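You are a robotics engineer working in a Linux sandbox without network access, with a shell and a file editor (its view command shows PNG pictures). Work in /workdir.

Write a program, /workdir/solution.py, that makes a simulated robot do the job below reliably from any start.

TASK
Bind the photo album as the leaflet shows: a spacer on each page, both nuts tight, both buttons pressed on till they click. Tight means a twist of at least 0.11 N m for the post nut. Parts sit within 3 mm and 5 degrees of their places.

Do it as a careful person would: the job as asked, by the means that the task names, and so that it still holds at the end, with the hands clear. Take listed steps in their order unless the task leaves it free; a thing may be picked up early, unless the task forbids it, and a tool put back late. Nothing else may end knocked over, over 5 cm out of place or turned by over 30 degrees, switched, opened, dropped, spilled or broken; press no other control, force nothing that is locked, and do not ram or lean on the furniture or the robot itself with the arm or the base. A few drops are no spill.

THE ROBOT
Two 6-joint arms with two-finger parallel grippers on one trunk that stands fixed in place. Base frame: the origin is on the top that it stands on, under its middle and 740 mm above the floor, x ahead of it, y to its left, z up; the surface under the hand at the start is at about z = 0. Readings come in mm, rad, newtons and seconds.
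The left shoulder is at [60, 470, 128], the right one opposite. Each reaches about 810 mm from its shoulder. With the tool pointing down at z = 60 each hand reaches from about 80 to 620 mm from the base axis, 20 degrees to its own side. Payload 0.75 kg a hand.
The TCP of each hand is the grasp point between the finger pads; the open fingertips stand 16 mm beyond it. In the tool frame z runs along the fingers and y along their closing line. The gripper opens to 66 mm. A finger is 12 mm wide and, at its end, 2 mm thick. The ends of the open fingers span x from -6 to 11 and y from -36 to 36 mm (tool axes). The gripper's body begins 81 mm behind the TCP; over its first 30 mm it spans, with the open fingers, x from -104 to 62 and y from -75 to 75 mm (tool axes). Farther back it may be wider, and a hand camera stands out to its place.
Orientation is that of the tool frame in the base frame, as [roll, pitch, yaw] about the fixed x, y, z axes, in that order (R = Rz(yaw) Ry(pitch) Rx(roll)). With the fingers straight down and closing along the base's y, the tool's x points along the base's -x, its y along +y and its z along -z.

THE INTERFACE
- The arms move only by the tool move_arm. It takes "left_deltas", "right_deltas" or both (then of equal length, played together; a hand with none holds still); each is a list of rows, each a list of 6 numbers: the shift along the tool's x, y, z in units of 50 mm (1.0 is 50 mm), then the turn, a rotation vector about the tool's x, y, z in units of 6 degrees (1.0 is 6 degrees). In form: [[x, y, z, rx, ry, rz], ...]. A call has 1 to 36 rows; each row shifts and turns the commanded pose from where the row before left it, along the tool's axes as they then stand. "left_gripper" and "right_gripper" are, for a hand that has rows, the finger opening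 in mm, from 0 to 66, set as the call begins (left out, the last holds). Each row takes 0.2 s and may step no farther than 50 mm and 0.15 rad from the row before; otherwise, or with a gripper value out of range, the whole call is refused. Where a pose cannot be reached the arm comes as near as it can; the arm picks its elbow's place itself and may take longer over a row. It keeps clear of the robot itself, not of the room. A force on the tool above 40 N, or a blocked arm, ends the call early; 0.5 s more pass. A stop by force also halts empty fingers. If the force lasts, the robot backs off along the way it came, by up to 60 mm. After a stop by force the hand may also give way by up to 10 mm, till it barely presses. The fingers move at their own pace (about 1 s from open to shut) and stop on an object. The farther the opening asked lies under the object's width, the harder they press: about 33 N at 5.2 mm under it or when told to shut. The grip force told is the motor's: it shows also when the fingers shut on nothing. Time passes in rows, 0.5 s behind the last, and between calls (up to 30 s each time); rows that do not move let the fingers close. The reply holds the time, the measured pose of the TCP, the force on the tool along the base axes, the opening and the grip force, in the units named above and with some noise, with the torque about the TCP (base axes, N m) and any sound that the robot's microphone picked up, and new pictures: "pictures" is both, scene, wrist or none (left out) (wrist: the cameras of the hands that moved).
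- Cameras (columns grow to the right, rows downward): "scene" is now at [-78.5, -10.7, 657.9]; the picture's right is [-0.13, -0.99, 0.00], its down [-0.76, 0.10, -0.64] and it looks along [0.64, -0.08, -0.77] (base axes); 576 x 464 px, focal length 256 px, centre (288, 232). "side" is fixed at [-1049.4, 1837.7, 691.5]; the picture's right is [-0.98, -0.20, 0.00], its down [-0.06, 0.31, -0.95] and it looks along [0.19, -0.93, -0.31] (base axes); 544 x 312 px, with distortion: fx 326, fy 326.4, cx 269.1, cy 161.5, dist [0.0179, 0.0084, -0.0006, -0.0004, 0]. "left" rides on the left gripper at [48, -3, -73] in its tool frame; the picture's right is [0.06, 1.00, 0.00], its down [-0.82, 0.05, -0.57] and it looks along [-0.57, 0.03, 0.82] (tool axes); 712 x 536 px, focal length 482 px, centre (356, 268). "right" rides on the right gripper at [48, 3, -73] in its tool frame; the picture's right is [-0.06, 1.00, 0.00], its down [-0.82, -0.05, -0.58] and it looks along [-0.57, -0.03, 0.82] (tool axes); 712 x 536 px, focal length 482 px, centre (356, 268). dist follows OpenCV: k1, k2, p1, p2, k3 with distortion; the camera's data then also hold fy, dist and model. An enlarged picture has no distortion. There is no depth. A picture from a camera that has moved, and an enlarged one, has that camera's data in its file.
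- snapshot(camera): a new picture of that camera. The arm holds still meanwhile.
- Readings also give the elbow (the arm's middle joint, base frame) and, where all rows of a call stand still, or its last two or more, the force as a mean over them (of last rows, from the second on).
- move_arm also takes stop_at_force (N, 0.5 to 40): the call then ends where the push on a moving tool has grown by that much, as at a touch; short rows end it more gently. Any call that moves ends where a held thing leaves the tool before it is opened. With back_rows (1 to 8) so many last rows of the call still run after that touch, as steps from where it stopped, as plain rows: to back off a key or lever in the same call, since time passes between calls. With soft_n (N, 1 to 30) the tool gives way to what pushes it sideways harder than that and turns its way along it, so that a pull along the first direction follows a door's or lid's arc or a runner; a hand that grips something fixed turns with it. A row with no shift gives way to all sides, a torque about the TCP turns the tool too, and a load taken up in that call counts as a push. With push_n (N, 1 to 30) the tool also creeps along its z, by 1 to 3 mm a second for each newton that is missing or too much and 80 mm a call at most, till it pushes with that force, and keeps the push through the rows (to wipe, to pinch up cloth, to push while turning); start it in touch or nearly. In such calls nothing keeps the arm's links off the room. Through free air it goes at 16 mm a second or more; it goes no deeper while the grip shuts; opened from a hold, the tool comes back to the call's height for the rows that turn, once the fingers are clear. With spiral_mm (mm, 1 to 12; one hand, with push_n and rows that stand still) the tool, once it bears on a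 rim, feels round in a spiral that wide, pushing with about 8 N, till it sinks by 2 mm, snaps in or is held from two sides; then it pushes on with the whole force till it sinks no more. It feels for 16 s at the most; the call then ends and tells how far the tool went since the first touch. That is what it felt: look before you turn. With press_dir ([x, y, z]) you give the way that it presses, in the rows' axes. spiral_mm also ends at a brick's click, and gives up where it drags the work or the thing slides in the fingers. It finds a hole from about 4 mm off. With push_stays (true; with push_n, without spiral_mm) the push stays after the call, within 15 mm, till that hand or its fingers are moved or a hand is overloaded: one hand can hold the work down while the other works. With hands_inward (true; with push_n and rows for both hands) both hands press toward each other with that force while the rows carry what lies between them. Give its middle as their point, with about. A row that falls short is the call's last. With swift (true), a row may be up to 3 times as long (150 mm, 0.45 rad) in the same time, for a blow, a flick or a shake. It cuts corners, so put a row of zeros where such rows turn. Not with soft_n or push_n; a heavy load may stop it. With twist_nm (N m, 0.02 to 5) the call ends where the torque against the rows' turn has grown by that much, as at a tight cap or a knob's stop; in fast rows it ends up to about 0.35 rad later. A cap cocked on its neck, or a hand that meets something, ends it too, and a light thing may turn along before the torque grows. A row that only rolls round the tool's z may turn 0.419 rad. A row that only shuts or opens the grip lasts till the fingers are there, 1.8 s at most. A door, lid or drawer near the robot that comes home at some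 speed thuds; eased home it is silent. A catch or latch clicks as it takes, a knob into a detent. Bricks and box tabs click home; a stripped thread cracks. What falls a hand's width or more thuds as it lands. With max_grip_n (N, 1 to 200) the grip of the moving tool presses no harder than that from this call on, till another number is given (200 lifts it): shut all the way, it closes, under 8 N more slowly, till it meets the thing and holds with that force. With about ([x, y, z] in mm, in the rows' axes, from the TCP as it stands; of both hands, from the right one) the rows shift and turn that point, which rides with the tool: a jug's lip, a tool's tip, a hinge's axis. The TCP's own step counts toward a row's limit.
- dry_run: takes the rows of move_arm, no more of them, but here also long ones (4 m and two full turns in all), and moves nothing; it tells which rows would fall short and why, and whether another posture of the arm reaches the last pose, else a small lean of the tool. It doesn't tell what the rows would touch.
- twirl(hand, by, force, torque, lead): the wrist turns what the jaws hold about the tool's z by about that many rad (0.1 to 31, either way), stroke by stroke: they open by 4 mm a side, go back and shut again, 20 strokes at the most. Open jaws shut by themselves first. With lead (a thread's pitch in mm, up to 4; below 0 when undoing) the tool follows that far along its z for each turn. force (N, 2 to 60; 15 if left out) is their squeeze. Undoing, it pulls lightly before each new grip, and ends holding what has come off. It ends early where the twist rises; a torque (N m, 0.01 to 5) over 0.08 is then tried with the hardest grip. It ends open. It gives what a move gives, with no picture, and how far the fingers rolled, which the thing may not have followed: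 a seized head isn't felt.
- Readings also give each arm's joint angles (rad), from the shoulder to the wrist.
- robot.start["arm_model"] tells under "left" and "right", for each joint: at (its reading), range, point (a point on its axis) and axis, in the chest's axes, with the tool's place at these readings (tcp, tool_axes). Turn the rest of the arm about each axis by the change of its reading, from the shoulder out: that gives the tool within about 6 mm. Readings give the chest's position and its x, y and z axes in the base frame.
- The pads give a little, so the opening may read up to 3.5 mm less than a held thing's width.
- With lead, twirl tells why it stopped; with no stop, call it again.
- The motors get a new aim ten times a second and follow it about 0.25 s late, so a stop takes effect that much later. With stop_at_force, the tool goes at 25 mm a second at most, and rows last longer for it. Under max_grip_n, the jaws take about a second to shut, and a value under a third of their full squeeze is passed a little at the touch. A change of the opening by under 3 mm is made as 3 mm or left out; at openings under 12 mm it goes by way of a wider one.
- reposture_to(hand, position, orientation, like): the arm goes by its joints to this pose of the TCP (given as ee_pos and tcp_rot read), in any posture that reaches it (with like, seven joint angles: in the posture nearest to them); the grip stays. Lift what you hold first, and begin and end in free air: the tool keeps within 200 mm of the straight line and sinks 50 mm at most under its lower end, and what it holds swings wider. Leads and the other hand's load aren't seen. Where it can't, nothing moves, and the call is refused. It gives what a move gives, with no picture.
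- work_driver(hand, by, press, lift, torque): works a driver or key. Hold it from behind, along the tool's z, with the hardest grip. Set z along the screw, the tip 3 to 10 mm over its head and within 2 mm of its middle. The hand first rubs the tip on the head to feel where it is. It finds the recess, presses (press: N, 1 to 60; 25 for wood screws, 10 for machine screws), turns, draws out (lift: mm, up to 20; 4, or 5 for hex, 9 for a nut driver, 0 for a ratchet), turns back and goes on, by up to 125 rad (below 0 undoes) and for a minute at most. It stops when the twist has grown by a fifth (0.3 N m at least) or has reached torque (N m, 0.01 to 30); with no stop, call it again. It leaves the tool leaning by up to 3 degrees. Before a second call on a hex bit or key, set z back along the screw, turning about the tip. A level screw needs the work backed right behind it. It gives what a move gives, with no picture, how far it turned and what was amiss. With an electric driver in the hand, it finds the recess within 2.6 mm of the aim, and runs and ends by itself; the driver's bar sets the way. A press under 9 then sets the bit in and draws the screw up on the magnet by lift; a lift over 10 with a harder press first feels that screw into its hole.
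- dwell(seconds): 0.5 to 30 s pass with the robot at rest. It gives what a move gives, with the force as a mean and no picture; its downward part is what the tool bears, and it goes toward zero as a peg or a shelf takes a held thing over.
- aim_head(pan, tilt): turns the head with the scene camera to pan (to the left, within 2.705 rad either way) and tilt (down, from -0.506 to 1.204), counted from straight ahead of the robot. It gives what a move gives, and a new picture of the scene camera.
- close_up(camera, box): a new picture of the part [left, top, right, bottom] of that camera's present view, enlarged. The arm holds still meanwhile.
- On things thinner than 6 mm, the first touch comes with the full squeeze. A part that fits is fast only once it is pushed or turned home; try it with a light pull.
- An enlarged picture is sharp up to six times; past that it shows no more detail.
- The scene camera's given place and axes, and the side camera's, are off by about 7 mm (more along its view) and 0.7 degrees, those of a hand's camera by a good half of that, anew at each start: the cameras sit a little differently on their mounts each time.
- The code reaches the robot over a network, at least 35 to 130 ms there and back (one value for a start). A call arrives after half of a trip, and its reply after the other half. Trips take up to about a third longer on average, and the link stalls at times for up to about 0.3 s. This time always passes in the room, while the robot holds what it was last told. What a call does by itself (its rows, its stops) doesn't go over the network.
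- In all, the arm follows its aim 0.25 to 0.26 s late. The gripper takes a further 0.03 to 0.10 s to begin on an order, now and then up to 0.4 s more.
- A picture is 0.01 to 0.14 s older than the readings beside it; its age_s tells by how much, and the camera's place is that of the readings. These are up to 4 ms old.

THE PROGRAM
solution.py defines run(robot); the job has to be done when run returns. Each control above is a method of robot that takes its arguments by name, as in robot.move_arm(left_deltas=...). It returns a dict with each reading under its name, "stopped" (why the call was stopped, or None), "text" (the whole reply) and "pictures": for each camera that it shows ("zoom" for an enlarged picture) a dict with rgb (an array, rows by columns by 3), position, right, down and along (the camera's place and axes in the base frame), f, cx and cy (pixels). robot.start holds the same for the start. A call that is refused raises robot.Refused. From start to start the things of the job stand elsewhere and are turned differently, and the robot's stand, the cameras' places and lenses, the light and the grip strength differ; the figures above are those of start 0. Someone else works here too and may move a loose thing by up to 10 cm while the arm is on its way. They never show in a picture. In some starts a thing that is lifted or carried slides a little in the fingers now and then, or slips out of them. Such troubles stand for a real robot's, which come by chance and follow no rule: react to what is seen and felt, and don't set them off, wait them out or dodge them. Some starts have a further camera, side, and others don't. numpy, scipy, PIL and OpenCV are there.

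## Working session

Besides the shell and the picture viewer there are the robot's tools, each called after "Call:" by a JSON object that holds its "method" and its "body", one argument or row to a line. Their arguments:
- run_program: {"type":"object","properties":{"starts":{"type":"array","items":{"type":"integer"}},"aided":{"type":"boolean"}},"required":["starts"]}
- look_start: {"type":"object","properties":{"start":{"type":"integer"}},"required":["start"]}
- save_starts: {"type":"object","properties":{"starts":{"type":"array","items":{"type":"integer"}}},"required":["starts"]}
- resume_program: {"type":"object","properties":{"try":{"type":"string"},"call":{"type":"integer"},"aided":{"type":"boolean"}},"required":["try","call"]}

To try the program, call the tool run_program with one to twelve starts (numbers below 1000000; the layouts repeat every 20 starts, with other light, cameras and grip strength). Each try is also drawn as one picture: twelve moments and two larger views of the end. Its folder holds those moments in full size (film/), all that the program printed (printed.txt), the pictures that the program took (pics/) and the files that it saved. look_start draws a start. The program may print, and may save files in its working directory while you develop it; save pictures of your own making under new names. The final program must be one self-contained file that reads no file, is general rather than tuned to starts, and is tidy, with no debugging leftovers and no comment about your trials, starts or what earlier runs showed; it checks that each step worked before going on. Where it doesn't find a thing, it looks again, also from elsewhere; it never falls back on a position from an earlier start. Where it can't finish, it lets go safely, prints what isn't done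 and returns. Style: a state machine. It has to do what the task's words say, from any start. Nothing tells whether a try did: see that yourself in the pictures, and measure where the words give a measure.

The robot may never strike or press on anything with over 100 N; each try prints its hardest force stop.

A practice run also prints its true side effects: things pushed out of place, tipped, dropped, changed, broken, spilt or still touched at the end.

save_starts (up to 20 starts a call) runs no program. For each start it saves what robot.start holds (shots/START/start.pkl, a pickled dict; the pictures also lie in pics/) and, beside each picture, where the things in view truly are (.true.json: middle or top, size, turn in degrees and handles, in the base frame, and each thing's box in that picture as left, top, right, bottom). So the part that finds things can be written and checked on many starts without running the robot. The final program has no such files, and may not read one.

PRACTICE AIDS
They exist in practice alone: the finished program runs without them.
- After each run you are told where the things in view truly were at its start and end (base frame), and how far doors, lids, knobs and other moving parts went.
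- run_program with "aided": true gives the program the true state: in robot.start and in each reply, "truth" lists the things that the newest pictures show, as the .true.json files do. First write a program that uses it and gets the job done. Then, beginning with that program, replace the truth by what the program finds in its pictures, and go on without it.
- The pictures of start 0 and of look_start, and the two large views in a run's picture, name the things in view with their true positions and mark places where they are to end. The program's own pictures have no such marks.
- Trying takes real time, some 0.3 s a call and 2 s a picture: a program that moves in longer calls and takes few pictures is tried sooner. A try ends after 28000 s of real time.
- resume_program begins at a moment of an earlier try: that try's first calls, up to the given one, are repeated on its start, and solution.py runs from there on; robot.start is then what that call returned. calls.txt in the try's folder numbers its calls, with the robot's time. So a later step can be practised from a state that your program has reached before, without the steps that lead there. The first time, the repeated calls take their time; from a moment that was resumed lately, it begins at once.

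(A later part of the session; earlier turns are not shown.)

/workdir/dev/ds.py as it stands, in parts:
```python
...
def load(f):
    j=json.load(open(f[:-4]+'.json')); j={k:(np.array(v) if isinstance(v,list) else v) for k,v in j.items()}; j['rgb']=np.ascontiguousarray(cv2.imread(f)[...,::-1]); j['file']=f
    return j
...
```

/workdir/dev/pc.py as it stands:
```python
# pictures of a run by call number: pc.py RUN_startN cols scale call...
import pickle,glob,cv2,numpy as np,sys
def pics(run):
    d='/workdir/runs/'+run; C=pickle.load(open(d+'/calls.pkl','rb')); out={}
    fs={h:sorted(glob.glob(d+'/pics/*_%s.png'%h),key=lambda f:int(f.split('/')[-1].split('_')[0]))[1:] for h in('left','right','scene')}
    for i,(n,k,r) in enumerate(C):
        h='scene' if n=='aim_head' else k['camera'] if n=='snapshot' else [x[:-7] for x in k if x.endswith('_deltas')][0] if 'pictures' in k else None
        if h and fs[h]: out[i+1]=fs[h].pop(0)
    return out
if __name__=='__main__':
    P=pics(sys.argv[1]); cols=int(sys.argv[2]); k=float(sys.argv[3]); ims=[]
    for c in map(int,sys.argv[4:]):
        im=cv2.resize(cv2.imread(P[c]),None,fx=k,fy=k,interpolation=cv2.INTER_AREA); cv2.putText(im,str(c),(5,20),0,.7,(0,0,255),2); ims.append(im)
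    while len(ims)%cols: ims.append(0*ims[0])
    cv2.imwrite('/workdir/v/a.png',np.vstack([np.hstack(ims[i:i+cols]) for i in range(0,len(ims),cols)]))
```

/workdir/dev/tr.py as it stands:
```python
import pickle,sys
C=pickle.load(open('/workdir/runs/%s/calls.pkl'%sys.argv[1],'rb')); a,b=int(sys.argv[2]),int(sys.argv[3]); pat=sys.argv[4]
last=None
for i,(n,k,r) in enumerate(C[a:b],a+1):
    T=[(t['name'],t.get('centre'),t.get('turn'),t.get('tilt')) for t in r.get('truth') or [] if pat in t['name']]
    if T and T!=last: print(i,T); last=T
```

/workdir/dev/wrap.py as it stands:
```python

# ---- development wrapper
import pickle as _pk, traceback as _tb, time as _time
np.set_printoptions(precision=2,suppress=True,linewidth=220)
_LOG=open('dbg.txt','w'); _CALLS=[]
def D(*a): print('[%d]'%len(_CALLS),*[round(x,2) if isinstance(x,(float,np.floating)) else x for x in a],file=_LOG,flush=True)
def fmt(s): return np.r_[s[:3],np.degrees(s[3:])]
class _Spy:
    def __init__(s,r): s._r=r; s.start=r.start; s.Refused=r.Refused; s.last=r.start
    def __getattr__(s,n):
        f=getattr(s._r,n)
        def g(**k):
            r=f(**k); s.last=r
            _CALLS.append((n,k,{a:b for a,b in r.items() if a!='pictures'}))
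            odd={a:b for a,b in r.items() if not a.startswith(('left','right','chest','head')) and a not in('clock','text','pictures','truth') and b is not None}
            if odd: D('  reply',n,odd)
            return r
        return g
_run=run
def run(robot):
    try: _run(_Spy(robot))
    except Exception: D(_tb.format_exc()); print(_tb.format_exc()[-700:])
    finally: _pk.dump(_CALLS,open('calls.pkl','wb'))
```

```bash
cd /workdir; awk -F'[][]' '$2>=372 && $2<=386' runs/032_start25/dbg.txt | cut -c1-190; echo; awk -F'[][]' '$2>=400 && $2<=408' runs/032_start37/dbg.txt | cut -c1-190; python3 dev/tr.py 032_start25 374 386 nut; echo; for f in runs/02[457]_start*/dbg.txt runs/032*/dbg.txt; do awk -v f=$f '/== THREAD/{b=($0~/button/)} /== /{if($0!~/THREAD/)b=0} b&&/holes/{print f,$0}' $f; done | sed 's/runs.//; s/.dbg.txt//' | awk '{print}' | grep -v True | cut -c1-120; for f in runs/02[457]_start*/dbg.txt runs/032*/dbg.txt; do awk -v f=$f '/== THREAD/{b=($0~/button/)} /== /{if($0!~/THREAD/)b=0} b&&/holes/{print $0}' $f; done | sed 's/.*holes \[//; s/\].*//' | python3 -c "
import sys,numpy as np
a=np.array([l.split() for l in sys.stdin],float); print(len(a),'lateral pct',np.percentile(np.hypot(a[:,0],a[:,1]),[50,90,97,100]),'z',np.percentile(a[:,2],[0,3,10,50,90,97,100]))"
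```

```text
[372]     sink [ 0.58 -0.36 -0.08] [ 6.9 -8.3  0.5]
[373] held 0.84 38 1.0 [ 0.15  0.15  0.28  0.   -0.   -0.  ] 18.9 20.4
[373]   holes [ 0.43 -0.21 -3.8 ] [ True] [ 6.1 -8.7  0.3]
[373] == RUN_DOWN the left nut clock 589.1
[373]     rise from [400.91  22.61  78.19] 86.98 [ 6.1 -8.7  0.3] [-1.21  0.88 -3.7  -0.24 -0.32  0.  ]
[374]     rise [399.91  23.84  84.44] [-2.1  1.8 -2.5]
[375]     rise [399.92  23.96  89.14] [-2.3  2.1 -3.9]
[378]     sink [ 0.35 -0.14 10.41] [  8.9 -12.4  -0.4]
[379]     sink [ 0.36 -0.04  6.81] [  8.6 -11.6   0.8]
[380]     sink [0.04 0.57 5.61] [ 2.7 -3.5 -1.1]
[381]     sink [0.06 0.39 0.1 ] [  8.7 -11.3   0.3]
[381]   regrip [0.06 0.39 0.1 ] 0.56 [  8.7 -11.3   0.3]
[383]   turned -2.73 0.11 [-0.24, -0.02, 0.15] 18.5 32.5 [ 1.31  0.05 -9.46]
[383]     rise from [399.5   25.92  70.48] 86.94 [ 0.7 -1.9  4.8] [  5.41   2.62 -21.67  -0.99   2.28   0.03]
[384]     rise [400.09  24.74  92.94] [ 0.3 -0.4 -3.2]

[402]     sink [-0.3  -0.07 10.99] [-0.8 -1.   2.6]
[403]     sink [-0.5   0.03  6.18] [-0.1  0.8  1.9]
[404]     sink [ 0.08  0.16 -0.84] [ 2.7 -3.7  1.1]
[404]   regrip [ 0.08  0.16 -0.84] 0.17 [ 2.7 -3.7  1.1]
[406]   turned -2.74 0.11 [-0.19, 0.05, 0.09] 18.6 32.9 [-1.1   0.73 -9.92]
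[406]     rise from [391.34  51.24  70.1 ] 87.02 [ 2.6 -3.3  5.2] [  4.88   1.45 -21.92  -1.     2.34  -0.07]
[407]     rise [392.99  50.28  94.66] [ 0.4 -1.8 -3.2]
375 [('post nut', [398.0, 31.0, 62.0], None, 0), ('post nut', [171.0, 341.0, 7.0], None, 0)]
382 [('post nut', [397.0, 31.0, 62.0], None, 0), ('post nut', [171.0, 341.0, 7.0], None, 0)]
383 [('post nut', [401.0, 30.0, 61.0], None, 5), ('post nut', [171.0, 341.0, 7.0], None, 0)]
384 [('post nut', [398.0, 30.0, 61.0], None, 0), ('post nut', [171.0, 341.0, 7.0], None, 0)]

024_start0 [753]   holes [-1.37  0.13  1.38] [False] [0.2 0.6 2.5]
024_start1 [709]   holes [-2.46 -0.8   2.49] [False] [-0.6 -0.5  2.1]
024_start11 [677]   holes [-5.41 -1.18 -1.22] [False] [-0.2 -1.2  0.3]
024_start13 [697]   holes [-2.5   0.14  0.51] [False] [ 2.9 -3.   1.1]
024_start13 [707]   holes [-1.48 -0.58  1.81] [False] [ 1.7 -2.5  2.5]
024_start17 [771]   holes [-2.91  0.06  1.84] [False] [-0.1 -0.1  2.3]
024_start3 [726]   holes [ 6.41 -0.19 -2.03] [False] [2.9 5.1 9.1]
024_start5 [762]   holes [-2.53  0.75  2.42] [False] [ 1.5 -2.   3.3]
025_start0 [658]   holes [ 0.32  0.08 -1.77] [False] [-1.2 -2.5  6. ]
025_start22 [686]   holes [0.81 0.3  2.72] [False] [1.  1.2 9. ]
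025_start22 [694]   holes [-0.54  0.18 -1.34] [False] [0.2 0.  6.9]
025_start24 [705]   holes [-0.3   0.1  -1.79] [False] [0.6 0.4 7.9]
025_start28 [659]   holes [-0.18  0.9   3.27] [False] [4.2 6.8 6.1]
025_start29 [728]   holes [-0.43  0.13 -1.6 ] [False] [-0.9 -0.2  6.1]
025_start30 [707]   holes [-0.57  0.26 -1.62] [False] [0.3 1.3 5.6]
025_start35 [675]   holes [  5.89   1.04 -11.67] [False] [ 3.2 -3.1  7.2]
025_start6 [731]   holes [-0.31  0.16  1.5 ] [False] [ 0.8 -0.3  4.1]
025_start6 [740]   holes [0.55 0.93 3.02] [False] [1.1 1.4 5.8]
027_start45 [667]   holes [-0.4   0.04 -1.73] [False] [-1.9 -1.2  6.7]
027_start48 [939]   holes [-0.57 -0.12 -1.85] [False] [-2.7  2.2  6.2]
027_start48 [976]   holes [0.56 0.56 2.65] [False] [1.7 1.  5. ]
027_start54 [707]   holes [1.54 0.82 2.64] [False] [3.6 4.7 9. ]
027_start57 [690]   holes [-0.23 -0.38  1.34] [False] [-0.6  0.5  5.6]
027_start57 [699]   holes [-0.5  -0.48 -1.34] [False] [-3.  -4.1  5.2]
027_start57 [709]   holes [-0.72 -0.14 -1.34] [False] [-1.5 -1.6  4.9]
032_start34 [710]   holes [-0.04  0.22 -1.35] [False] [-1.6 -0.3  8.2]
032_start37 [676]   holes [-0.17  0.2  -1.67] [False] [ 0.  -0.8  8.7]
032_start51 [740]   holes [ 0.07  0.23 -1.75] [False] [-2.1 -1.8  7.3]
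113 lateral pct [0.74672619 1.73048879 2.81277301 6.41281529] z [-11.67    -5.652   -3.696   -2.66     1.372    2.6464   3.27  ]
```

```bash
cd /workdir; cat > dev/c7.py <<'E'
import glob,re,numpy as np,collections
H=collections.defaultdict(list)
for f in sorted(glob.glob('/workdir/runs/02[57]_start*/dbg.txt')+glob.glob('/workdir/runs/03[2-9]_start*/dbg.txt')):
    for l in open(f):
        g=re.match(r'\[(\d+)\] == (\w+) (.*) clock',l)
        if g: kind=[k for k in('spacer','page','cover','nut','button','') if k in g.group(3)][0]
        g=re.match(r'\[(\d+)\]   holes \[(.*?)\] \[(.*?)\] \[(.*?)\]',l)
        if g:
            o=np.array(g.group(2).split(),float).reshape(-1,3); H[kind].append((o[:,2].max(),np.hypot(o[:,0],o[:,1]).max(),float(g.group(4).split()[2])))
for k,v in H.items():
    v=np.array(v); h,e=np.histogram(v[:,0].clip(-7,6),np.arange(-7,6.1,.5)); print('%-7s'%k,' '.join('%3d'%x for x in h))
print(' '*7,' '.join('%3.0f'%x if x==int(x) else '   ' for x in e))
E
python3 dev/c7.py; awk -F'[][]' '$2>=470 && $2<=500' runs/032_start26/dbg.txt | grep -v "^\[4[7-9][0-9]\] grasp" | cut -c1-200 | head -50; grep -n "force" runs/032_start26/dbg.txt | cut -c1-250
```

```text
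page     19   7  20  23  38  26  15  14  12   5   0   0   1   5   0   0   0   0   0   0   0   0   0   0   0   0
spacer   18  10  16  17  21  28  30  15  21  11   3   1   3   4   1   1   1   0   1   0   0   0   0   0   0   0
cover     4   1   3   6   8   8   3   1   1   0   0   0   0   0   1   0   0   0   0   0   0   0   0   0   0   0
nut       0   3   3   9  18  12   6  14   2   1   0   0   0   0   0   0   0   0   0   0   0   0   0   0   0   0
button    1   0   1   1   0   0   3  20  22  12  12   5   0   0   0   0   1   2   0   3   2   0   0   0   0   0
         -7      -6      -5      -4      -3      -2      -1       0       1       2       3       4       5       6
[496]   reply dry_run {'every row is in reach': ''}
[497]   reply move_arm {'stops so far': '1, the hardest at 46 N'}
[498]   reply move_arm {'stops so far': '1, the hardest at 46 N'}
[498] last look 1.0 52 [ 0.02  0.36  0.35  0.02  0.05 -0.  ]
[499]   reply move_arm {'stops so far': '1, the hardest at 46 N'}
[499]     sink [ 0.26  0.41 16.9 ] [ 1.4 -1.5  2.7]
[500]   reply move_arm {'stops so far': '1, the hardest at 46 N'}
[500]     sink [-0.82 -0.32 10.23] [ 0.  -0.2  2.5]
510:[463]   reply move_arm {'stopped': 'stopped in row 1 (left hand): the force on the tool passed its limit at 46 N (the readings are from after the stop); the commanded pose is now the measured one', 'stops so far': '1, the hardest at 46 N', 'stopp
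```

```bash
cd /workdir; grep -v "reply move_arm {'stops so far" runs/032_start26/dbg.txt | awk -F'[][]' '$2>=446 && $2<=482' | cut -c1-200; python3 dev/tr.py 032_start26 446 480 nut; python3 - <<'E'
import pickle,numpy as np
np.set_printoptions(precision=2,suppress=True,linewidth=200)
C=pickle.load(open('/workdir/runs/032_start26/calls.pkl','rb'))
for i in range(452,466):
    n,k,r=C[i]
    if n=='move_arm': print(i+1,len(k['left_deltas']),r['left_ee_pos'],np.array(r['left_joint angles']),r['left_wrist_force'],r['left_elbow'],(r['stopped'] or '')[:60],'reach' in r['text'])
    else: print(i+1,n,r['text'][:200])
E
```

```text
[455]   reply dry_run {'every row is in reach': ''}
[455] grasp [0.39 0.13 0.04 0.23 0.44 0.63 0.74 0.76 0.73 0.61 0.44 0.23 0.02 0.09 0.35 0.55 0.72 0.79 0.8  0.78 0.52 0.43 0.62 0.84 1.02 1.13 1.16 1.12 1.01 0.83 0.62 0.41 0.48 0.74 0.94 1.11 1.18 1.
[457] last look 0.97 58 [ 0.15 -0.01 -0.19 -1.39 -0.75 -0.  ]
[458]     sink [ 0.08 -0.28 17.56] [1.4 0.5 3. ]
[459]     sink [ 0.63 -0.45 10.52] [-0.9 -2.8  3.2]
[460]     sink [ 0.43 -0.34  7.42] [0.8 0.  2.5]
[461]     sink [-0.4  -0.09  4.33] [ 0.3 -0.3  2.1]
[462]     sink [-0.27 -0.03  3.23] [-5.2  7.4 24.5]
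[462] down [-0.27 -0.03  3.23] [-5.2  7.4 24.5]
[462] SETBACK the fingers do not come down beside it
[462] == RECOVER the right nut clock 767.1
[462]     rise from [135.46 357.24  24.19] 49.19 [-5.2  7.4 24.5] [-16.96   1.22 -15.01  -0.56  -4.26   0.31]
[463]   reply move_arm {'stopped': 'stopped in row 1 (left hand): the force on the tool passed its limit at 46 N (the readings are from after the stop); the commanded pose is now the measured one', 's
[463]     rise [131.83 354.62  24.85] [-1.3  0.6  5.2]
[464]     rise [130.74 357.77  47.23] [-0.5 -0.1 -4.3]
[465]     rise [130.51 358.36  51.43] [-0.6  0.5 -4. ]
[465] == LOCATE the right nut clock 770.1
[469]   outline 0.86 162 0.92 [133.98 359.48  13.82] 0.02 False
[469] examine the right nut [134.06 359.51  13.51] -> 0.86 162 0.92 yellow [133.98 359.48  13.82] 0.02 -0.0
[469] == PICK the right nut clock 779.0
447 [('post nut', [348.0, 80.0, 57.0], None, 0), ('post nut', [158.0, 366.0, 7.0], None, 0)]
453 dry_run left hand would fall short: row 8, 9, 10, 11, 12 (row 8: the arm would meet the robot's body; short by 19.0 mm and 0.0 rad; no clear posture reaches the last pose from here)
454 dry_run left hand would fall short: row 8, 9, 10, 11, 12 (row 8: the arm would meet the robot's body; short by 20.0 mm and 0.0 rad; no clear posture reaches the last pose from here; it does with the tool turn
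455 dry_run every row is in reach
456 1 [150.1, 359.3, 108.1] [ 0.77 -0.69  0.    2.57  0.09  1.26 -0.21] [-4.0, 1.2, -2.5] [-44.2, 571.0, 398.0]  False
457 7 [154.6, 356.6, 45.5] [ 0.78 -0.54  0.    2.72  0.09  0.94 -0.2 ] [0.6, -0.2, 3.0] [-14.2, 543.1, 416.0]  False
458 2 [152.9, 358.5, 39.1] [ 0.79 -0.52  0.    2.73  0.08  0.92 -0.19] [1.4, 0.5, 3.0] [-10.0, 540.0, 417.9]  False
459 2 [153.7, 358.5, 32.0] [ 0.78 -0.49  0.    2.75  0.08  0.88 -0.2 ] [-0.9, -2.8, 3.2] [-3.9, 533.0, 420.0]  False
460 1 [153.7, 358.7, 28.9] [ 0.78 -0.48  0.    2.75  0.08  0.86 -0.2 ] [0.8, 0.0, 2.5] [-1.1, 531.1, 420.9]  False
461 1 [153.2, 358.9, 25.8] [ 0.78 -0.47  0.    2.76  0.09  0.85 -0.2 ] [0.3, -0.3, 2.1] [1.9, 527.0, 423.0]  False
462 1 [153.4, 359.0, 24.7] [ 0.78 -0.46  0.    2.76  0.09  0.85 -0.19] [-5.2, 7.4, 24.5] [2.8, 526.0, 423.1]  False
463 5 [149.7, 356.3, 25.5] [ 0.79 -0.46  0.    2.76  0.1   0.85 -0.19] [-1.3, 0.6, 5.2] [2.9, 528.1, 423.0] stopped in row 1 (left hand): the force on the tool passed i False
464 3 [147.6, 358.8, 47.9] [ 0.79 -0.55  0.    2.71  0.1   0.99 -0.18] [-0.5, -0.1, -4.3] [-14.8, 545.0, 414.9]  False
465 1 [147.2, 359.3, 52.1] [ 0.79 -0.56  0.    2.71  0.09  1.01 -0.18] [-0.6, 0.5, -4.0] [-17.0, 547.9, 412.8]  False
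466 3 [145.8, 361.4, 109.0] [ 0.78 -0.7   0.    2.57  0.09  1.28 -0.18] [-1.5, -0.3, -4.0] [-45.0, 574.0, 395.9]  False
```

```bash
cd /workdir; grep -A2 "^\[455\] grasp" runs/032_start26/dbg.txt | cut -c1-900;  grep -v "reply move_arm {'stops so far" runs/032_start26/dbg.txt | awk -F'[][]' '$2>=470 && $2<=492' | cut -c1-100; grep -A1 "^\[47[0-9]\] grasp" runs/032_start26/dbg.txt | tail -1 | cut -c1-400; python3 - <<'E'
import pickle,numpy as np
np.set_printoptions(precision=2,suppress=True,linewidth=200)
C=pickle.load(open('/workdir/runs/032_start26/calls.pkl','rb'))
for i in range(469,485):
    n,k,r=C[i]
    if n=='move_arm': print(i+1,r['left_ee_pos'],np.array(r['left_joint angles']),r['left_wrist_force'],r['left_wrist_torque'])
    else: print(i+1,n,r['text'][:120])
print(C[461][2]['left_wrist_torque'],C[460][2]['left_wrist_torque'])
E
python3 dev/pc.py 032_start26 2 0.75 457 469
```

```text
[455] grasp [0.39 0.13 0.04 0.23 0.44 0.63 0.74 0.76 0.73 0.61 0.44 0.23 0.02 0.09 0.35 0.55 0.72 0.79 0.8  0.78 0.52 0.43 0.62 0.84 1.02 1.13 1.16 1.12 1.01 0.83 0.62 0.41 0.48 0.74 0.94 1.11 1.18 1.19 0.96 0.7  0.62 0.8  1.02
 1.2  1.31 1.34 1.3  1.19 1.01 0.81 0.59 0.66 0.92 1.13 1.3  1.36 1.37 1.17 0.91 0.83 1.01 1.23 1.41 1.52 1.55 1.51 1.4  1.22 1.02 0.8  0.87 1.13 1.33 1.51 1.57 1.58] 9 [123.86   0.  ]
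[457] last look 0.97 58 [ 0.15 -0.01 -0.19 -1.39 -0.75 -0.  ]
470 dry_run left hand would fall short: row 7, 8, 9, 10, 11, 12 (row 7: the arm would meet the robot's body; short by 4.0 mm and 0.0
471 dry_run left hand would fall short: row 8, 9, 10, 11, 12 (row 8: the arm would meet the robot's body; short by 20.0 mm and 0.0 r
472 dry_run left hand would fall short: row 7, 8, 9, 10, 11, 12 (row 7: the arm would meet the robot's body; short by 4.0 mm and 0.0
473 dry_run left hand would fall short: row 8, 9, 10, 11, 12 (row 8: the arm would meet the robot's body; short by 21.0 mm and 0.0 r
474 dry_run left hand would fall short: row 8, 9, 10, 11, 12 (row 8: the arm would meet the robot's body; short by 20.0 mm and 0.0 r
475 dry_run left hand would fall short: row 8, 9, 10, 11, 12 (row 8: the arm would meet the robot's body; short by 19.0 mm and 0.0 r
476 dry_run left hand would fall short: row 8, 9, 10, 11, 12 (row 8: the arm would meet the robot's body; short by 12.0 mm and 0.0 r
477 dry_run left hand would fall short: row 8, 9, 10, 11, 12 (row 8: the arm would meet the robot's body; short by 20.0 mm and 0.0 r
478 dry_run left hand would fall short: row 8, 9, 10, 11, 12 (row 8: the arm would meet the robot's body; short by 19.0 mm and 0.0 r
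479 dry_run left hand would fall short: row 8, 9, 10, 11, 12 (row 8: the arm would meet the robot's body; short by 20.0 mm and 0.0 r
480 dry_run left hand would fall short: row 7, 8, 9, 10, 11, 12 (row 7: the arm would meet the robot's body; short by 4.0 mm and 0.0
481 dry_run left hand would fall short: row 8, 9, 10, 11, 12 (row 8: the arm would meet the robot's body; short by 18.0 mm and 0.0 r
482 dry_run left hand would fall short: row 8, 9, 10, 11, 12 (row 8: the arm would meet the robot's body; short by 19.0 mm and 0.0 r
483 dry_run left hand would fall short: row 8, 9, 10, 11, 12 (row 8: the arm would meet the robot's body; short by 17.0 mm and 0.0 r
484 dry_run left hand would fall short: row 7, 8, 9, 10, 11, 12 (row 7: the arm would meet the robot's body; short by 6.0 mm and 0.0
485 dry_run left hand would fall short: row 8, 9, 10, 11, 12 (row 8: the arm would meet the robot's body; short by 20.0 mm and 0.0 r
[0.45, -0.1, 0.03] [0.02, 0.04, -0.07]
```

View /workdir/v/a.png

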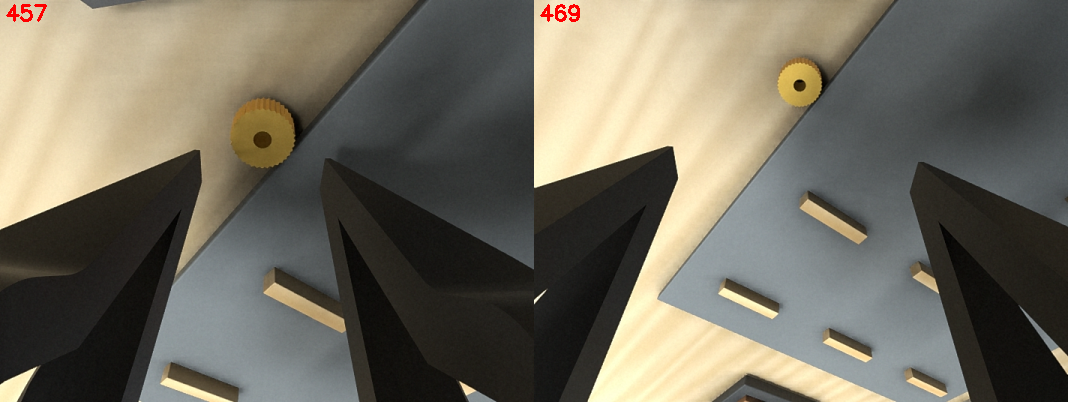

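```bash
cd /workdir; ls; wc -l src/*; cat dev/build.sh
```

```text
__pycache__
bak
dev
pics
runs
shots
solution.py
src
start0
v
  107 src/10_geom.py
  132 src/20_shapes.py
  308 src/30_vision.py
   83 src/40_body.py
  252 src/50_arm.py
  296 src/60_scout.py
  444 src/70_binder.py
 1622 total
#!/bin/sh
# dev/build.sh [final]
cd /workdir
if [ "$1" = final ]; then cat src/[1-7]*.py | grep -v '  #D$' > solution.py; else cat src/[1-7]*.py dev/wrap.py > solution.py; fi
python3 -m py_compile solution.py && wc -l solution.py
```

```bash
cd /workdir; sed -n 1,420p src/70_binder.py
```

```text
# ---------------------------------------------------------------- the job

class State(Enum):
    CALIBRATE = auto()      # find the album and learn the arms' errors from it
    SURVEY = auto()         # look over the table
    LOCATE = auto()         # find the part whose turn it is
    PICK = auto()
    SET_DOWN = auto()       # lay it down again, for the other hand or for a better grip
    THREAD = auto()         # bring it onto its posts or its stud
    LOWER = auto()          # slide a sheet down the posts and let go
    RUN_DOWN = auto()       # turn a nut until it bears
    TIGHTEN = auto()
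    PRESS = auto()          # press a held button on
    PUSH = auto()           # push down with the fingertips what stands too high
    CHECK = auto()          # look whether the part is where it belongs
    RECOVER = auto()
    FINISH = auto()
    DONE = auto()


MOST_SETBACKS = 8           # for one part
STROKE = 2.75               # the wrist turns a nut from this twist to its opposite
TIGHT = 0.11                # N m
TORQUES = (0.17, 0.17, 0.16, 0.15)      # at which the last turns of a nut aim, to leave a margin
# Ways in which a sheet may have slid in the fingers, and a nut or a button.
SHEET_SLIDES = [shift(x, 0, z) @ turn(y=pitch * DEG) for pitch, z in ((0, 0), (4, 0), (-4, 0), (0, -4), (9, 0), (-9, 0))
                for x in (0, 7, -7)]
ROUND_SLIDES = [shift(x, 0, z) for z in (0, -4, 4) for x in (0, 4, -4)]


class Binder(Scout):
    """The state machine: each state is a method of its name that gives the next state."""

    def __init__(self, robot):
        super().__init__(robot)
        self.todo = leaflet()
        self.held = None        # the part's pose in the tool frame, while it is carried
        self.close_views = []   # of the part, before it is taken
        self.offered = False    # whether it has been brought to its seat since it was last found
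        self.setbacks = 0

    @property
    def part(self):
        return self.todo[0]

    @property
    def seat(self):
        return self.album @ self.part.seat

    @property
    def tips(self):
        """The height of the posts or the stud that the part goes on."""
        return STUD_Z if self.part.shape is BUTTON else POST_Z

    def run(self):
        state = State.CALIBRATE
        while state is not State.DONE:
            D('==', state.name, self.part.name if self.todo else '', 'clock', self.arm.reply['clock'])  #D
            try:
                state = getattr(self, state.name.lower())()
            except (Setback, self.robot.Refused) as setback:
                print('%s, %s: %s' % (self.part.name, state.name.lower(), setback))
                D('SETBACK', setback)  #D
                self.setbacks += 1
                state = State.RECOVER if self.setbacks <= MOST_SETBACKS + 2 else State.FINISH

    def calibrate(self):
        self.find_album()
        self.face_posts([self.calibrate_arm(arm) for arm in self.arms[::-1]])
        return State.SURVEY

    def survey(self):
        self.sweep()
        return State.LOCATE

    def locate(self):
        self.close_views = self.find(self.part) if self.setbacks <= MOST_SETBACKS else []
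        if not self.close_views:
            return State.FINISH
        self.offered = self.is_on(self.part.place)
        self.setbacks += self.offered
        return State.CHECK if self.offered else State.PICK

    def is_on(self, pose):
        """Whether the part, at this pose, is on its posts or its stud."""
        offsets = apply(pose, self.part.shape.holes) - apply(self.seat, self.part.shape.holes)
        tips = self.tips - self.seat[2, 3] + self.part.shape.height
        return norm(offsets[:, :2], axis=1).max() < 3.5 and -3 < offsets[:, 2].max() < tips - 1

    # ------------------------------------------------------------ taking and carrying

    def clutter_beside(self, yaws):
        """For each yaw of the tool, how much the ground under the open fingers differs from that under the part."""
        shape, place = self.part.shape, self.part.place
        bottom = max(place[2, 3] - shape.height, 0)
        patch = [(x, side * (shape.width / 2 + y), 4)
                 for x in range(-9, 10, 3) for y in range(4, 13, 2) for side in (1, -1)]
        for view in self.close_views:
            view.hide(apply(place, shape.points * (1.15, 1.15, 1)))
        hues = hues_at(self.close_views, np.array([apply(level((*place[:2, 3], bottom), yaw), patch) for yaw in yaws]))
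        return np.maximum(clutter(hues, self.bare if bottom < BOARD_Z / 2 else commonest(hues)) - 0.05, 0)

    def round_grasp(self):
        """The best tool pose for a nut or a button: the fingers come down on bare ground and clear the robot."""
        arm, part = self.arm, self.part
        shape, place, tilt = part.shape, part.place, tilt_of(part.place)
        hub = apply(place, (0, 0, -5 if shape is NUT else -2))
        inward = arm.bearing(place) + np.pi
        if tilt > 160 * DEG:
            options = [(inward + twist, lean * DEG) for lean in (30, 0) for twist in np.arange(-2.7, 2.8, 0.3)]
        elif tilt > 8 * DEG:
            way = np.arctan2(place[1, 2], place[0, 2])
            options = [(way + flip, sign * lean) for flip, sign in ((0, -1), (np.pi, 1))
                       for lean in (min(tilt, 20 * DEG), 0, -15 * DEG)]
        else:
            options = [(inward + twist, lean * DEG) for lean in (0, 15, 22, 30) for twist in np.arange(-2.7, 2.8, 0.3)]
        grasps = [pointing_down(hub, yaw) @ turn(y=lean) @ shift(*(3.5 * UP - PAD)) for yaw, lean in options]
        ground = apply(place, shape.points)[:, 2].min()
        grasps = [shift(z=max(ground - 1.5 - apply(grasp, FINGER[:2])[:, 2].min(), 0)) @ grasp for grasp in grasps]
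        costs = 6 * self.clutter_beside([yaw for yaw, _ in options]) * (abs(np.sin(tilt)) < 0.14)
        for index, grasp in enumerate(grasps):
            costs[index] += 2 * (not self.roomy(grasp))
            costs[index] += 0.02 * abs(arm.twist_at(grasp)) + 1.5 * (np.pi - tilt_of(inv(place) @ grasp))
            costs[index] += 0.3 * sum(norm(step_between(miss, grasp)[3:] * (4, 4, 1)) < 0.7 for miss in part.misses)
        for index in np.argsort(costs):
            beyond = shift(12 * np.cos(inward), 12 * np.sin(inward), -8) @ grasps[index]
            if arm.reaches(grasps[index]) and arm.clears(arm.raised(beyond), beyond):
                D('grasp', costs, index, np.degrees(options[index]))  #D
                return grasps[index]
        raise OutOfReach(arm.hand)

    def approach_round(self):
        """Brings the open fingers close over a nut or a button and looks once more; gives the grasp."""
        arm, part, grasp = self.arm, self.part, self.round_grasp()
        part.misses += (grasp,)
        arm.move(arm.raised(grasp), grip=part.shape.width + 14)
        view = arm.look(shift(z=24) @ grasp, pace=20)
        fit = fit_shape([view], part.shape, part.colour, part.place, spread(2, 0.5, 1, 1), 3)
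        D('last look', fit.support, fit.count, fmt(step_between(part.place, fit.pose)))  #D
        if not fit.sure(0.4, 12) or apart(fit.pose, part.place) > 3.5:
            raise Setback('it is no longer there')
        return grasp

    def pick(self):
        arm, part, shape = self.arm, self.part, self.part.shape
        if shape.round:
            slack = {NUT: 6.3, BUTTON: 3.3}[shape] if part.misses else 2.5      # after a miss, a shallow grip will do
            grasp = self.approach_round()
        else:
            slack, grasp = shape.height + 3.2, self.sheet_grasp(arm, part, part.place)
            part.misses += (grasp,)
        arm.descend(grasp, PAD, 1.2)
        D('down', arm.offset(grasp, PAD), arm.force)  #D
        if arm.offset(grasp, PAD)[2] > slack:
            raise Setback('the fingers do not come down beside it')
        arm.grip(shape.width - (4.5 if shape.round else 3.5))
        D('shut', arm.width, arm.squeeze, arm.offset(grasp, PAD))  #D
        if not arm.holds(shape.width):
            raise Setback('the fingers have not taken it')
        self.held, part.misses = inv(arm.pose) @ part.place, ()
        if shape.round:
            slant = np.arctan2(-self.held[0, 2], -self.held[2, 2])
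            self.held = shift(self.held[0, 3], 0, self.held[2, 3]) @ turn(y=slant) @ pointing_down((0, 0, 0), 0)
        arm.withdraw(20)
        if not arm.holds(shape.width):
            raise Setback('it has left the fingers')
        arm.glide(arm.raised(grasp), pace=25)
        self.setbacks += self.askew
        return State.SET_DOWN if self.askew or (shape.round and arm is not self.arm_for(part)) else State.THREAD

    @property
    def askew(self):
        """Whether the part leans too much in the fingers to be mounted."""
        return np.pi - tilt_of(self.held) > (6 if self.part.shape.round else 8) * DEG

    def inspect_held(self, goal=None):
        """Sees how the part sits in the fingers, from the goal if one is given; gives the view."""
        arm, part, shape = self.arm, self.part, self.part.shape
        view = arm.look(goal, pace=12) if goal is not None else arm.look()
        if not arm.holds(shape.width):
            raise Setback('it has left the fingers')
        guess = arm.pose @ self.held
        if shape.round:
            guesses = [guess @ slide for slide in ROUND_SLIDES]
            fit = best_fit([view], shape, part.colour, guesses, spread(2, 2, 0.3, 1), 2.5)
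            fit.pose = pose_of(fit.pose[:3, 3], guess[:3, :3])
        else:
            pivot = shift(*apply(inv(self.held), PAD))
            guesses = [guess @ pivot @ slide @ inv(pivot) for slide in SHEET_SLIDES]
            fit = best_fit([view], shape, part.colour, guesses, spread(3, 2, 3, 2), 3)
        D('held', fit.support, fit.count, fit.keys, fmt(step_between(guess, fit.pose)), arm.width, arm.squeeze)  #D
        if not (fit.sure(0.55, 15) if shape.round else fit.sure(0.55, 35) and fit.keys > 0.2):
            raise Setback('it is not seen in the fingers')
        self.held = inv(arm.pose) @ fit.pose
        view.hide(apply(fit.pose, shape.points))
        return view

    def set_down(self):
        """A sheet goes back to where it lay; a nut or a button between the hands, as upright as the hand can lean."""
        arm, part, shape = self.arm, self.part, self.part.shape
        middle = apply(self.held, (0, 0, -shape.height / 2))
        if shape.round:
            spot = self.free_spot(shape, self.held)
            lean = np.clip(np.arctan2(self.held[0, 2], -self.held[2, 2]), -48 * DEG, 35 * DEG)
            goals = [arm.upright(spot, twist) @ turn(y=share * lean) @ shift(*-middle)
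                     for share in (1, 0.7, 0) for twist in (0, 1.5, -1.5, 0.8, -0.8)]
            goals = [shift(z=-apply(goal @ self.held, shape.points)[:, 2].min()) @ goal for goal in goals]
            goal = next((goal for goal in goals
                         if self.roomy(goal) and arm.reaches(goal) and arm.reaches(shift(z=50) @ goal)), goals[-5])
            part.place = level(spot + UP * shape.height)
        else:
            part.place = part.home if arm.reaches(part.home @ inv(self.held)) else levelled(part.place)
            goal = part.place @ inv(self.held)
        arm.move(arm.raised(goal))
        arm.move(shift(z=24) @ goal, pace=20)
        arm.descend(goal, middle, 0.5)
        D('set', arm.offset(goal, middle), arm.force, tilt_of(arm.pose) / DEG, tilt_of(arm.pose @ self.held) / DEG, arm.twist)  #D
        self.let_go(30)
        return State.LOCATE

    def let_go(self, rise):
        self.held = None
        self.arm.withdraw(rise, self.part.shape.width + 13)

    # ------------------------------------------------------------ mounting

    def thread(self):
        arm, part, shape = self.arm, self.part, self.part.shape
        if shape.round:
            arm.move(self.along(arm, self.album, (62, part.seat[1, 3] / 2, 105)))
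            self.sight_album(self.inspect_held(), 4)
        on_tips = shift(z=self.tips + shape.height - self.seat[2, 3]) @ self.seat
        if shape.round:
            ways = [on_tips @ turn(z=way + np.pi / 2 * (shape is BUTTON)) for way in (0, np.pi)]
            on_tips = min(ways, key=lambda pose: abs(arm.twist_at(pose)))
        arm.move(shift(z=36) @ on_tips @ inv(self.held))
        arm.clicks = 0
        for _ in range(7):
            before = apply(self.held, shape.holes)
            self.inspect_held(shift(z=17) @ on_tips @ inv(self.held))
            if self.askew:
                self.setbacks += 1
                return State.SET_DOWN
            if abs(apply(self.held, shape.holes) - before).max() < 3 and self.feel_on(on_tips):
                return {NUT: State.RUN_DOWN, BUTTON: State.PRESS}.get(shape, State.LOWER)
        raise Setback('it does not go on')

    def feel_on(self, on_tips):
        """Lowers the held part past the tips and tells whether it has gone on; if not, lifts it off again.

        While only one hole of a sheet is on, the sheet is swung a little about that one.
        """
        arm, shape = self.arm, self.part.shape
        self.offered, pivot = True, shape.holes.mean(0)
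        for depth, swing in ((3.0, 0), (6.0, 0.5), (9.0, -0.5)):
            goal = on_tips @ shift(*pivot) @ turn(z=swing * DEG) @ shift(*-pivot) @ inv(self.held)
            arm.descend(shift(z=-depth - 1) @ goal, apply(self.held, pivot), 1.0)
            self.inspect_held()
            offsets = apply(arm.pose @ self.held, shape.holes) - apply(on_tips, shape.holes)
            on = ((offsets[:, 2] < -2) | (arm.clicks > 0)) & (norm(offsets[:, :2], axis=1) < 3)
            D('  holes', offsets.ravel(), on, arm.force)  #D
            if on.all():
                return True
            if not on.any() or arm.force[2] > 9:
                break
            pivot = shape.holes[on.argmax()]
        D('STALL')  #D
        arm.withdraw(4 - min(offsets[:, 2].min(), 0))
        return False

    def lower(self):
        arm, shape = self.arm, self.part.shape
        goal, middle = self.seat @ inv(self.held), apply(self.held, shape.holes.mean(0))
        clearance = 5.5 if shape is SPACER else 2.5     # the fingertips stay above the pile and its photos
        goal = shift(z=max(0, self.seat[2, 3] - shape.height + clearance - apply(goal, PAD)[2])) @ goal
        arm.descend(goal, middle, 2.0, force=8, loose=0.7)
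        D('lowered', arm.offset(goal, middle), arm.force)  #D
        self.part.place = self.seat
        self.let_go(25)
        return State.CHECK

    def grip_nut(self):
        """Lets go of the nut, rolls the wrist back above it and grips it hard again."""
        arm, clear = self.arm, POST_Z + 11
        self.part.place, self.held = self.seat, None
        for attempt in range(4):
            arm.withdraw(max(clear - apply(arm.pose, PAD)[2], 0), NUT.width + 18)
            if attempt == 0:
                arm.roll(arm.twist - STROKE - 0.05)
                arm.drags.append(abs(arm.torque))
            goal = pointing_down(np.r_[self.seat[:2, 3], COVER_Z + 5.5], yaw_of(arm.pose)) @ shift(*-PAD)
            if norm(arm.offset(goal, PAD)[:2]) > 3 or tilt_of(inv(goal) @ arm.pose) > 1.5 * DEG:
                arm.glide(shift(z=clear + 3 - apply(goal, PAD)[2]) @ goal)
            arm.descend(goal, PAD, 1.5)
            offset = arm.offset(goal, PAD)
            D('  regrip', offset, tilt_of(inv(goal) @ arm.pose) / DEG, arm.force)  #D
            if norm(offset[:2]) < 2 and -3.5 < offset[2] < 2:
                arm.grip(0)
                if not arm.holds(NUT.width):
                    raise Setback('the fingers have not taken it')
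                return
        raise Setback('the fingers do not come down beside it')

    def turn_nut(self, angle, pace, torque):
        """Turns the nut with a light push; tells whether it has resisted with that torque."""
        stopped = self.arm.roll(angle, pace, twist_nm=torque, push_n=3, about=[PAD[0], 0, 0])
        D('  turned', self.arm.twist, torque, self.arm.reply[self.arm.hand + '_wrist_torque'], self.arm.width, self.arm.squeeze, apply(self.arm.pose, PAD) - self.seat[:3, 3])  #D
        if stopped and 'torque' not in stopped:
            raise Setback(stopped)
        return bool(stopped)

    def run_down(self):
        for _ in range(12):
            self.grip_nut()
            if self.turn_nut(self.arm.twist + STROKE, 0.3, TIGHT):
                return State.TIGHTEN
        raise Setback('it turns and turns')

    def tighten(self):
        """Slow turns from fresh grips measure the twist like a torque wrench, up to where the fingers slip."""
        arm, twists = self.arm, []
        for torque in TORQUES:
            self.grip_nut()
            twists.append(torque if self.turn_nut(0.7, 0.05, torque) else arm.torque - np.median(arm.drags))
            D('  twist', twists[-1], torque, np.median(arm.drags))  #D
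            if twists[-1] == torque or twists[-1] > 0.2:
                break
        else:
            if np.mean(twists) < 0.06:
                raise Setback('it still runs free')
        self.part.fast = True
        self.let_go(20)
        return State.CHECK

    def press_until_click(self, grip):
        for force in (14, 26):
            if not self.arm.clicks:
                self.arm.play([STILL] * 10, grip, push_n=force)
                D('  pressed', force, apply(self.arm.pose, PAD) - self.seat[:3, 3], self.arm.reply[self.arm.hand + '_wrist_force'], self.arm.clicks)  #D
        self.part.fast = self.part.fast or self.arm.clicks > 0

    def press(self):
        self.held, self.part.place = None, self.seat
        self.press_until_click(0)
        self.let_go(20)
        return State.CHECK

    def push(self):
        part, shape = self.part, self.part.shape
        ends = apply(part.place, shape.holes)
        spot = ends.mean(0) + 0.75 * (ends[ends[:, 2].argmax()] - ends.mean(0))
        arm = self.use(min(self.arms, key=lambda arm: arm.distance(pose_of(spot))))
        yaw = yaw_of(self.along(arm, self.album, (0, 0, 0)))
        goal = pointing_down(np.r_[spot[:2], self.seat[2, 3]], yaw) @ shift(*-PAD)
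        part.pushes += 1
        arm.move(shift(z=part.place[2, 3] - self.seat[2, 3] + 22) @ goal, grip=0)
        arm.descend(goal, PAD, 1.5, force=8)
        if shape is BUTTON:
            self.press_until_click(None)
        arm.withdraw(25)
        return State.CHECK

    # ------------------------------------------------------------ checking

    def sight_seat(self):
        """The part as it is seen on its posts or its stud, or None."""
        part, shape = self.part, self.part.shape
        arm = self.use(self.arm_for(part)) if shape.round else self.arm
        if shape.round:
            guesses, sigma = [shift(z=z) @ self.seat for z in (0, 4)], spread(1, 3, 0.5, 1)
            positions = [(abs(part.seat[0, 3]) + 12, part.seat[1, 3], z) for z in (72, 95)]
        else:
            spine = shift(*shape.holes.mean(0))
            heights, sigma = np.arange(0, POST_Z - self.seat[2, 3] + 5, 6), spread(2, 3, 3, 1)
            guesses = [shift(z=z) @ self.seat @ spine @ turn(roll * DEG, pitch * DEG) @ inv(spine)
                       for roll in (0, 10, 20) for z in heights for pitch in (0, 4, -4)]
            positions = [(x, part.seat[1, 3], z + part.seat[2, 3]) for x, z in ((63, 88), (80, 115))]
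        for position in positions:
            view = arm.look(self.along(arm, self.album, position), grip=OPEN)
            fit = best_fit([view], shape, part.colour, guesses, sigma, 3)
            D('seat', fit.support, fit.count, fit.keys, fit.colour, fmt(step_between(self.seat, fit.pose)))  #D
            if self.believes(part, fit) and self.is_on(fit.pose):
                return fit.pose
        self.sight_album(view, 100)
        return None

    def check(self):
        part, shape = self.part, self.part.shape
        if self.setbacks > MOST_SETBACKS:
            return State.FINISH
        pose = self.sight_seat()
        if pose is None and not part.fast:
            self.setbacks += 1
            return State.LOCATE
        part.place = pose = self.seat if pose is None else pose
        high = (apply(pose, shape.holes) - apply(self.seat, shape.holes))[:, 2].max()
        if shape is NUT and (not part.fast or high > 2):
            self.setbacks += 1
            return State.RUN_DOWN
        if part.pushes < 2 and (not part.fast if shape is BUTTON else high > 4):
            return State.PUSH
        if shape is BUTTON and not part.fast and high > 1:
            raise Setback('it has not clicked')
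        if not shape.round:
            self.follow_album(part, pose, 0.5)
        self.mounted.append(self.todo.pop(0))
        self.setbacks, self.offered = 0, False
        return State.LOCATE if self.todo else State.FINISH

    def recover(self):
        arm, part = self.arm, self.part
        if not self.views:
            return State.CALIBRATE
        if self.held is not None:
            if arm.holds(part.shape.width):
                arm.withdraw(max(POST_Z + 25 - apply(arm.pose, PAD)[2], 0))
                return State.SET_DOWN
            lost = arm.pose @ self.held
```

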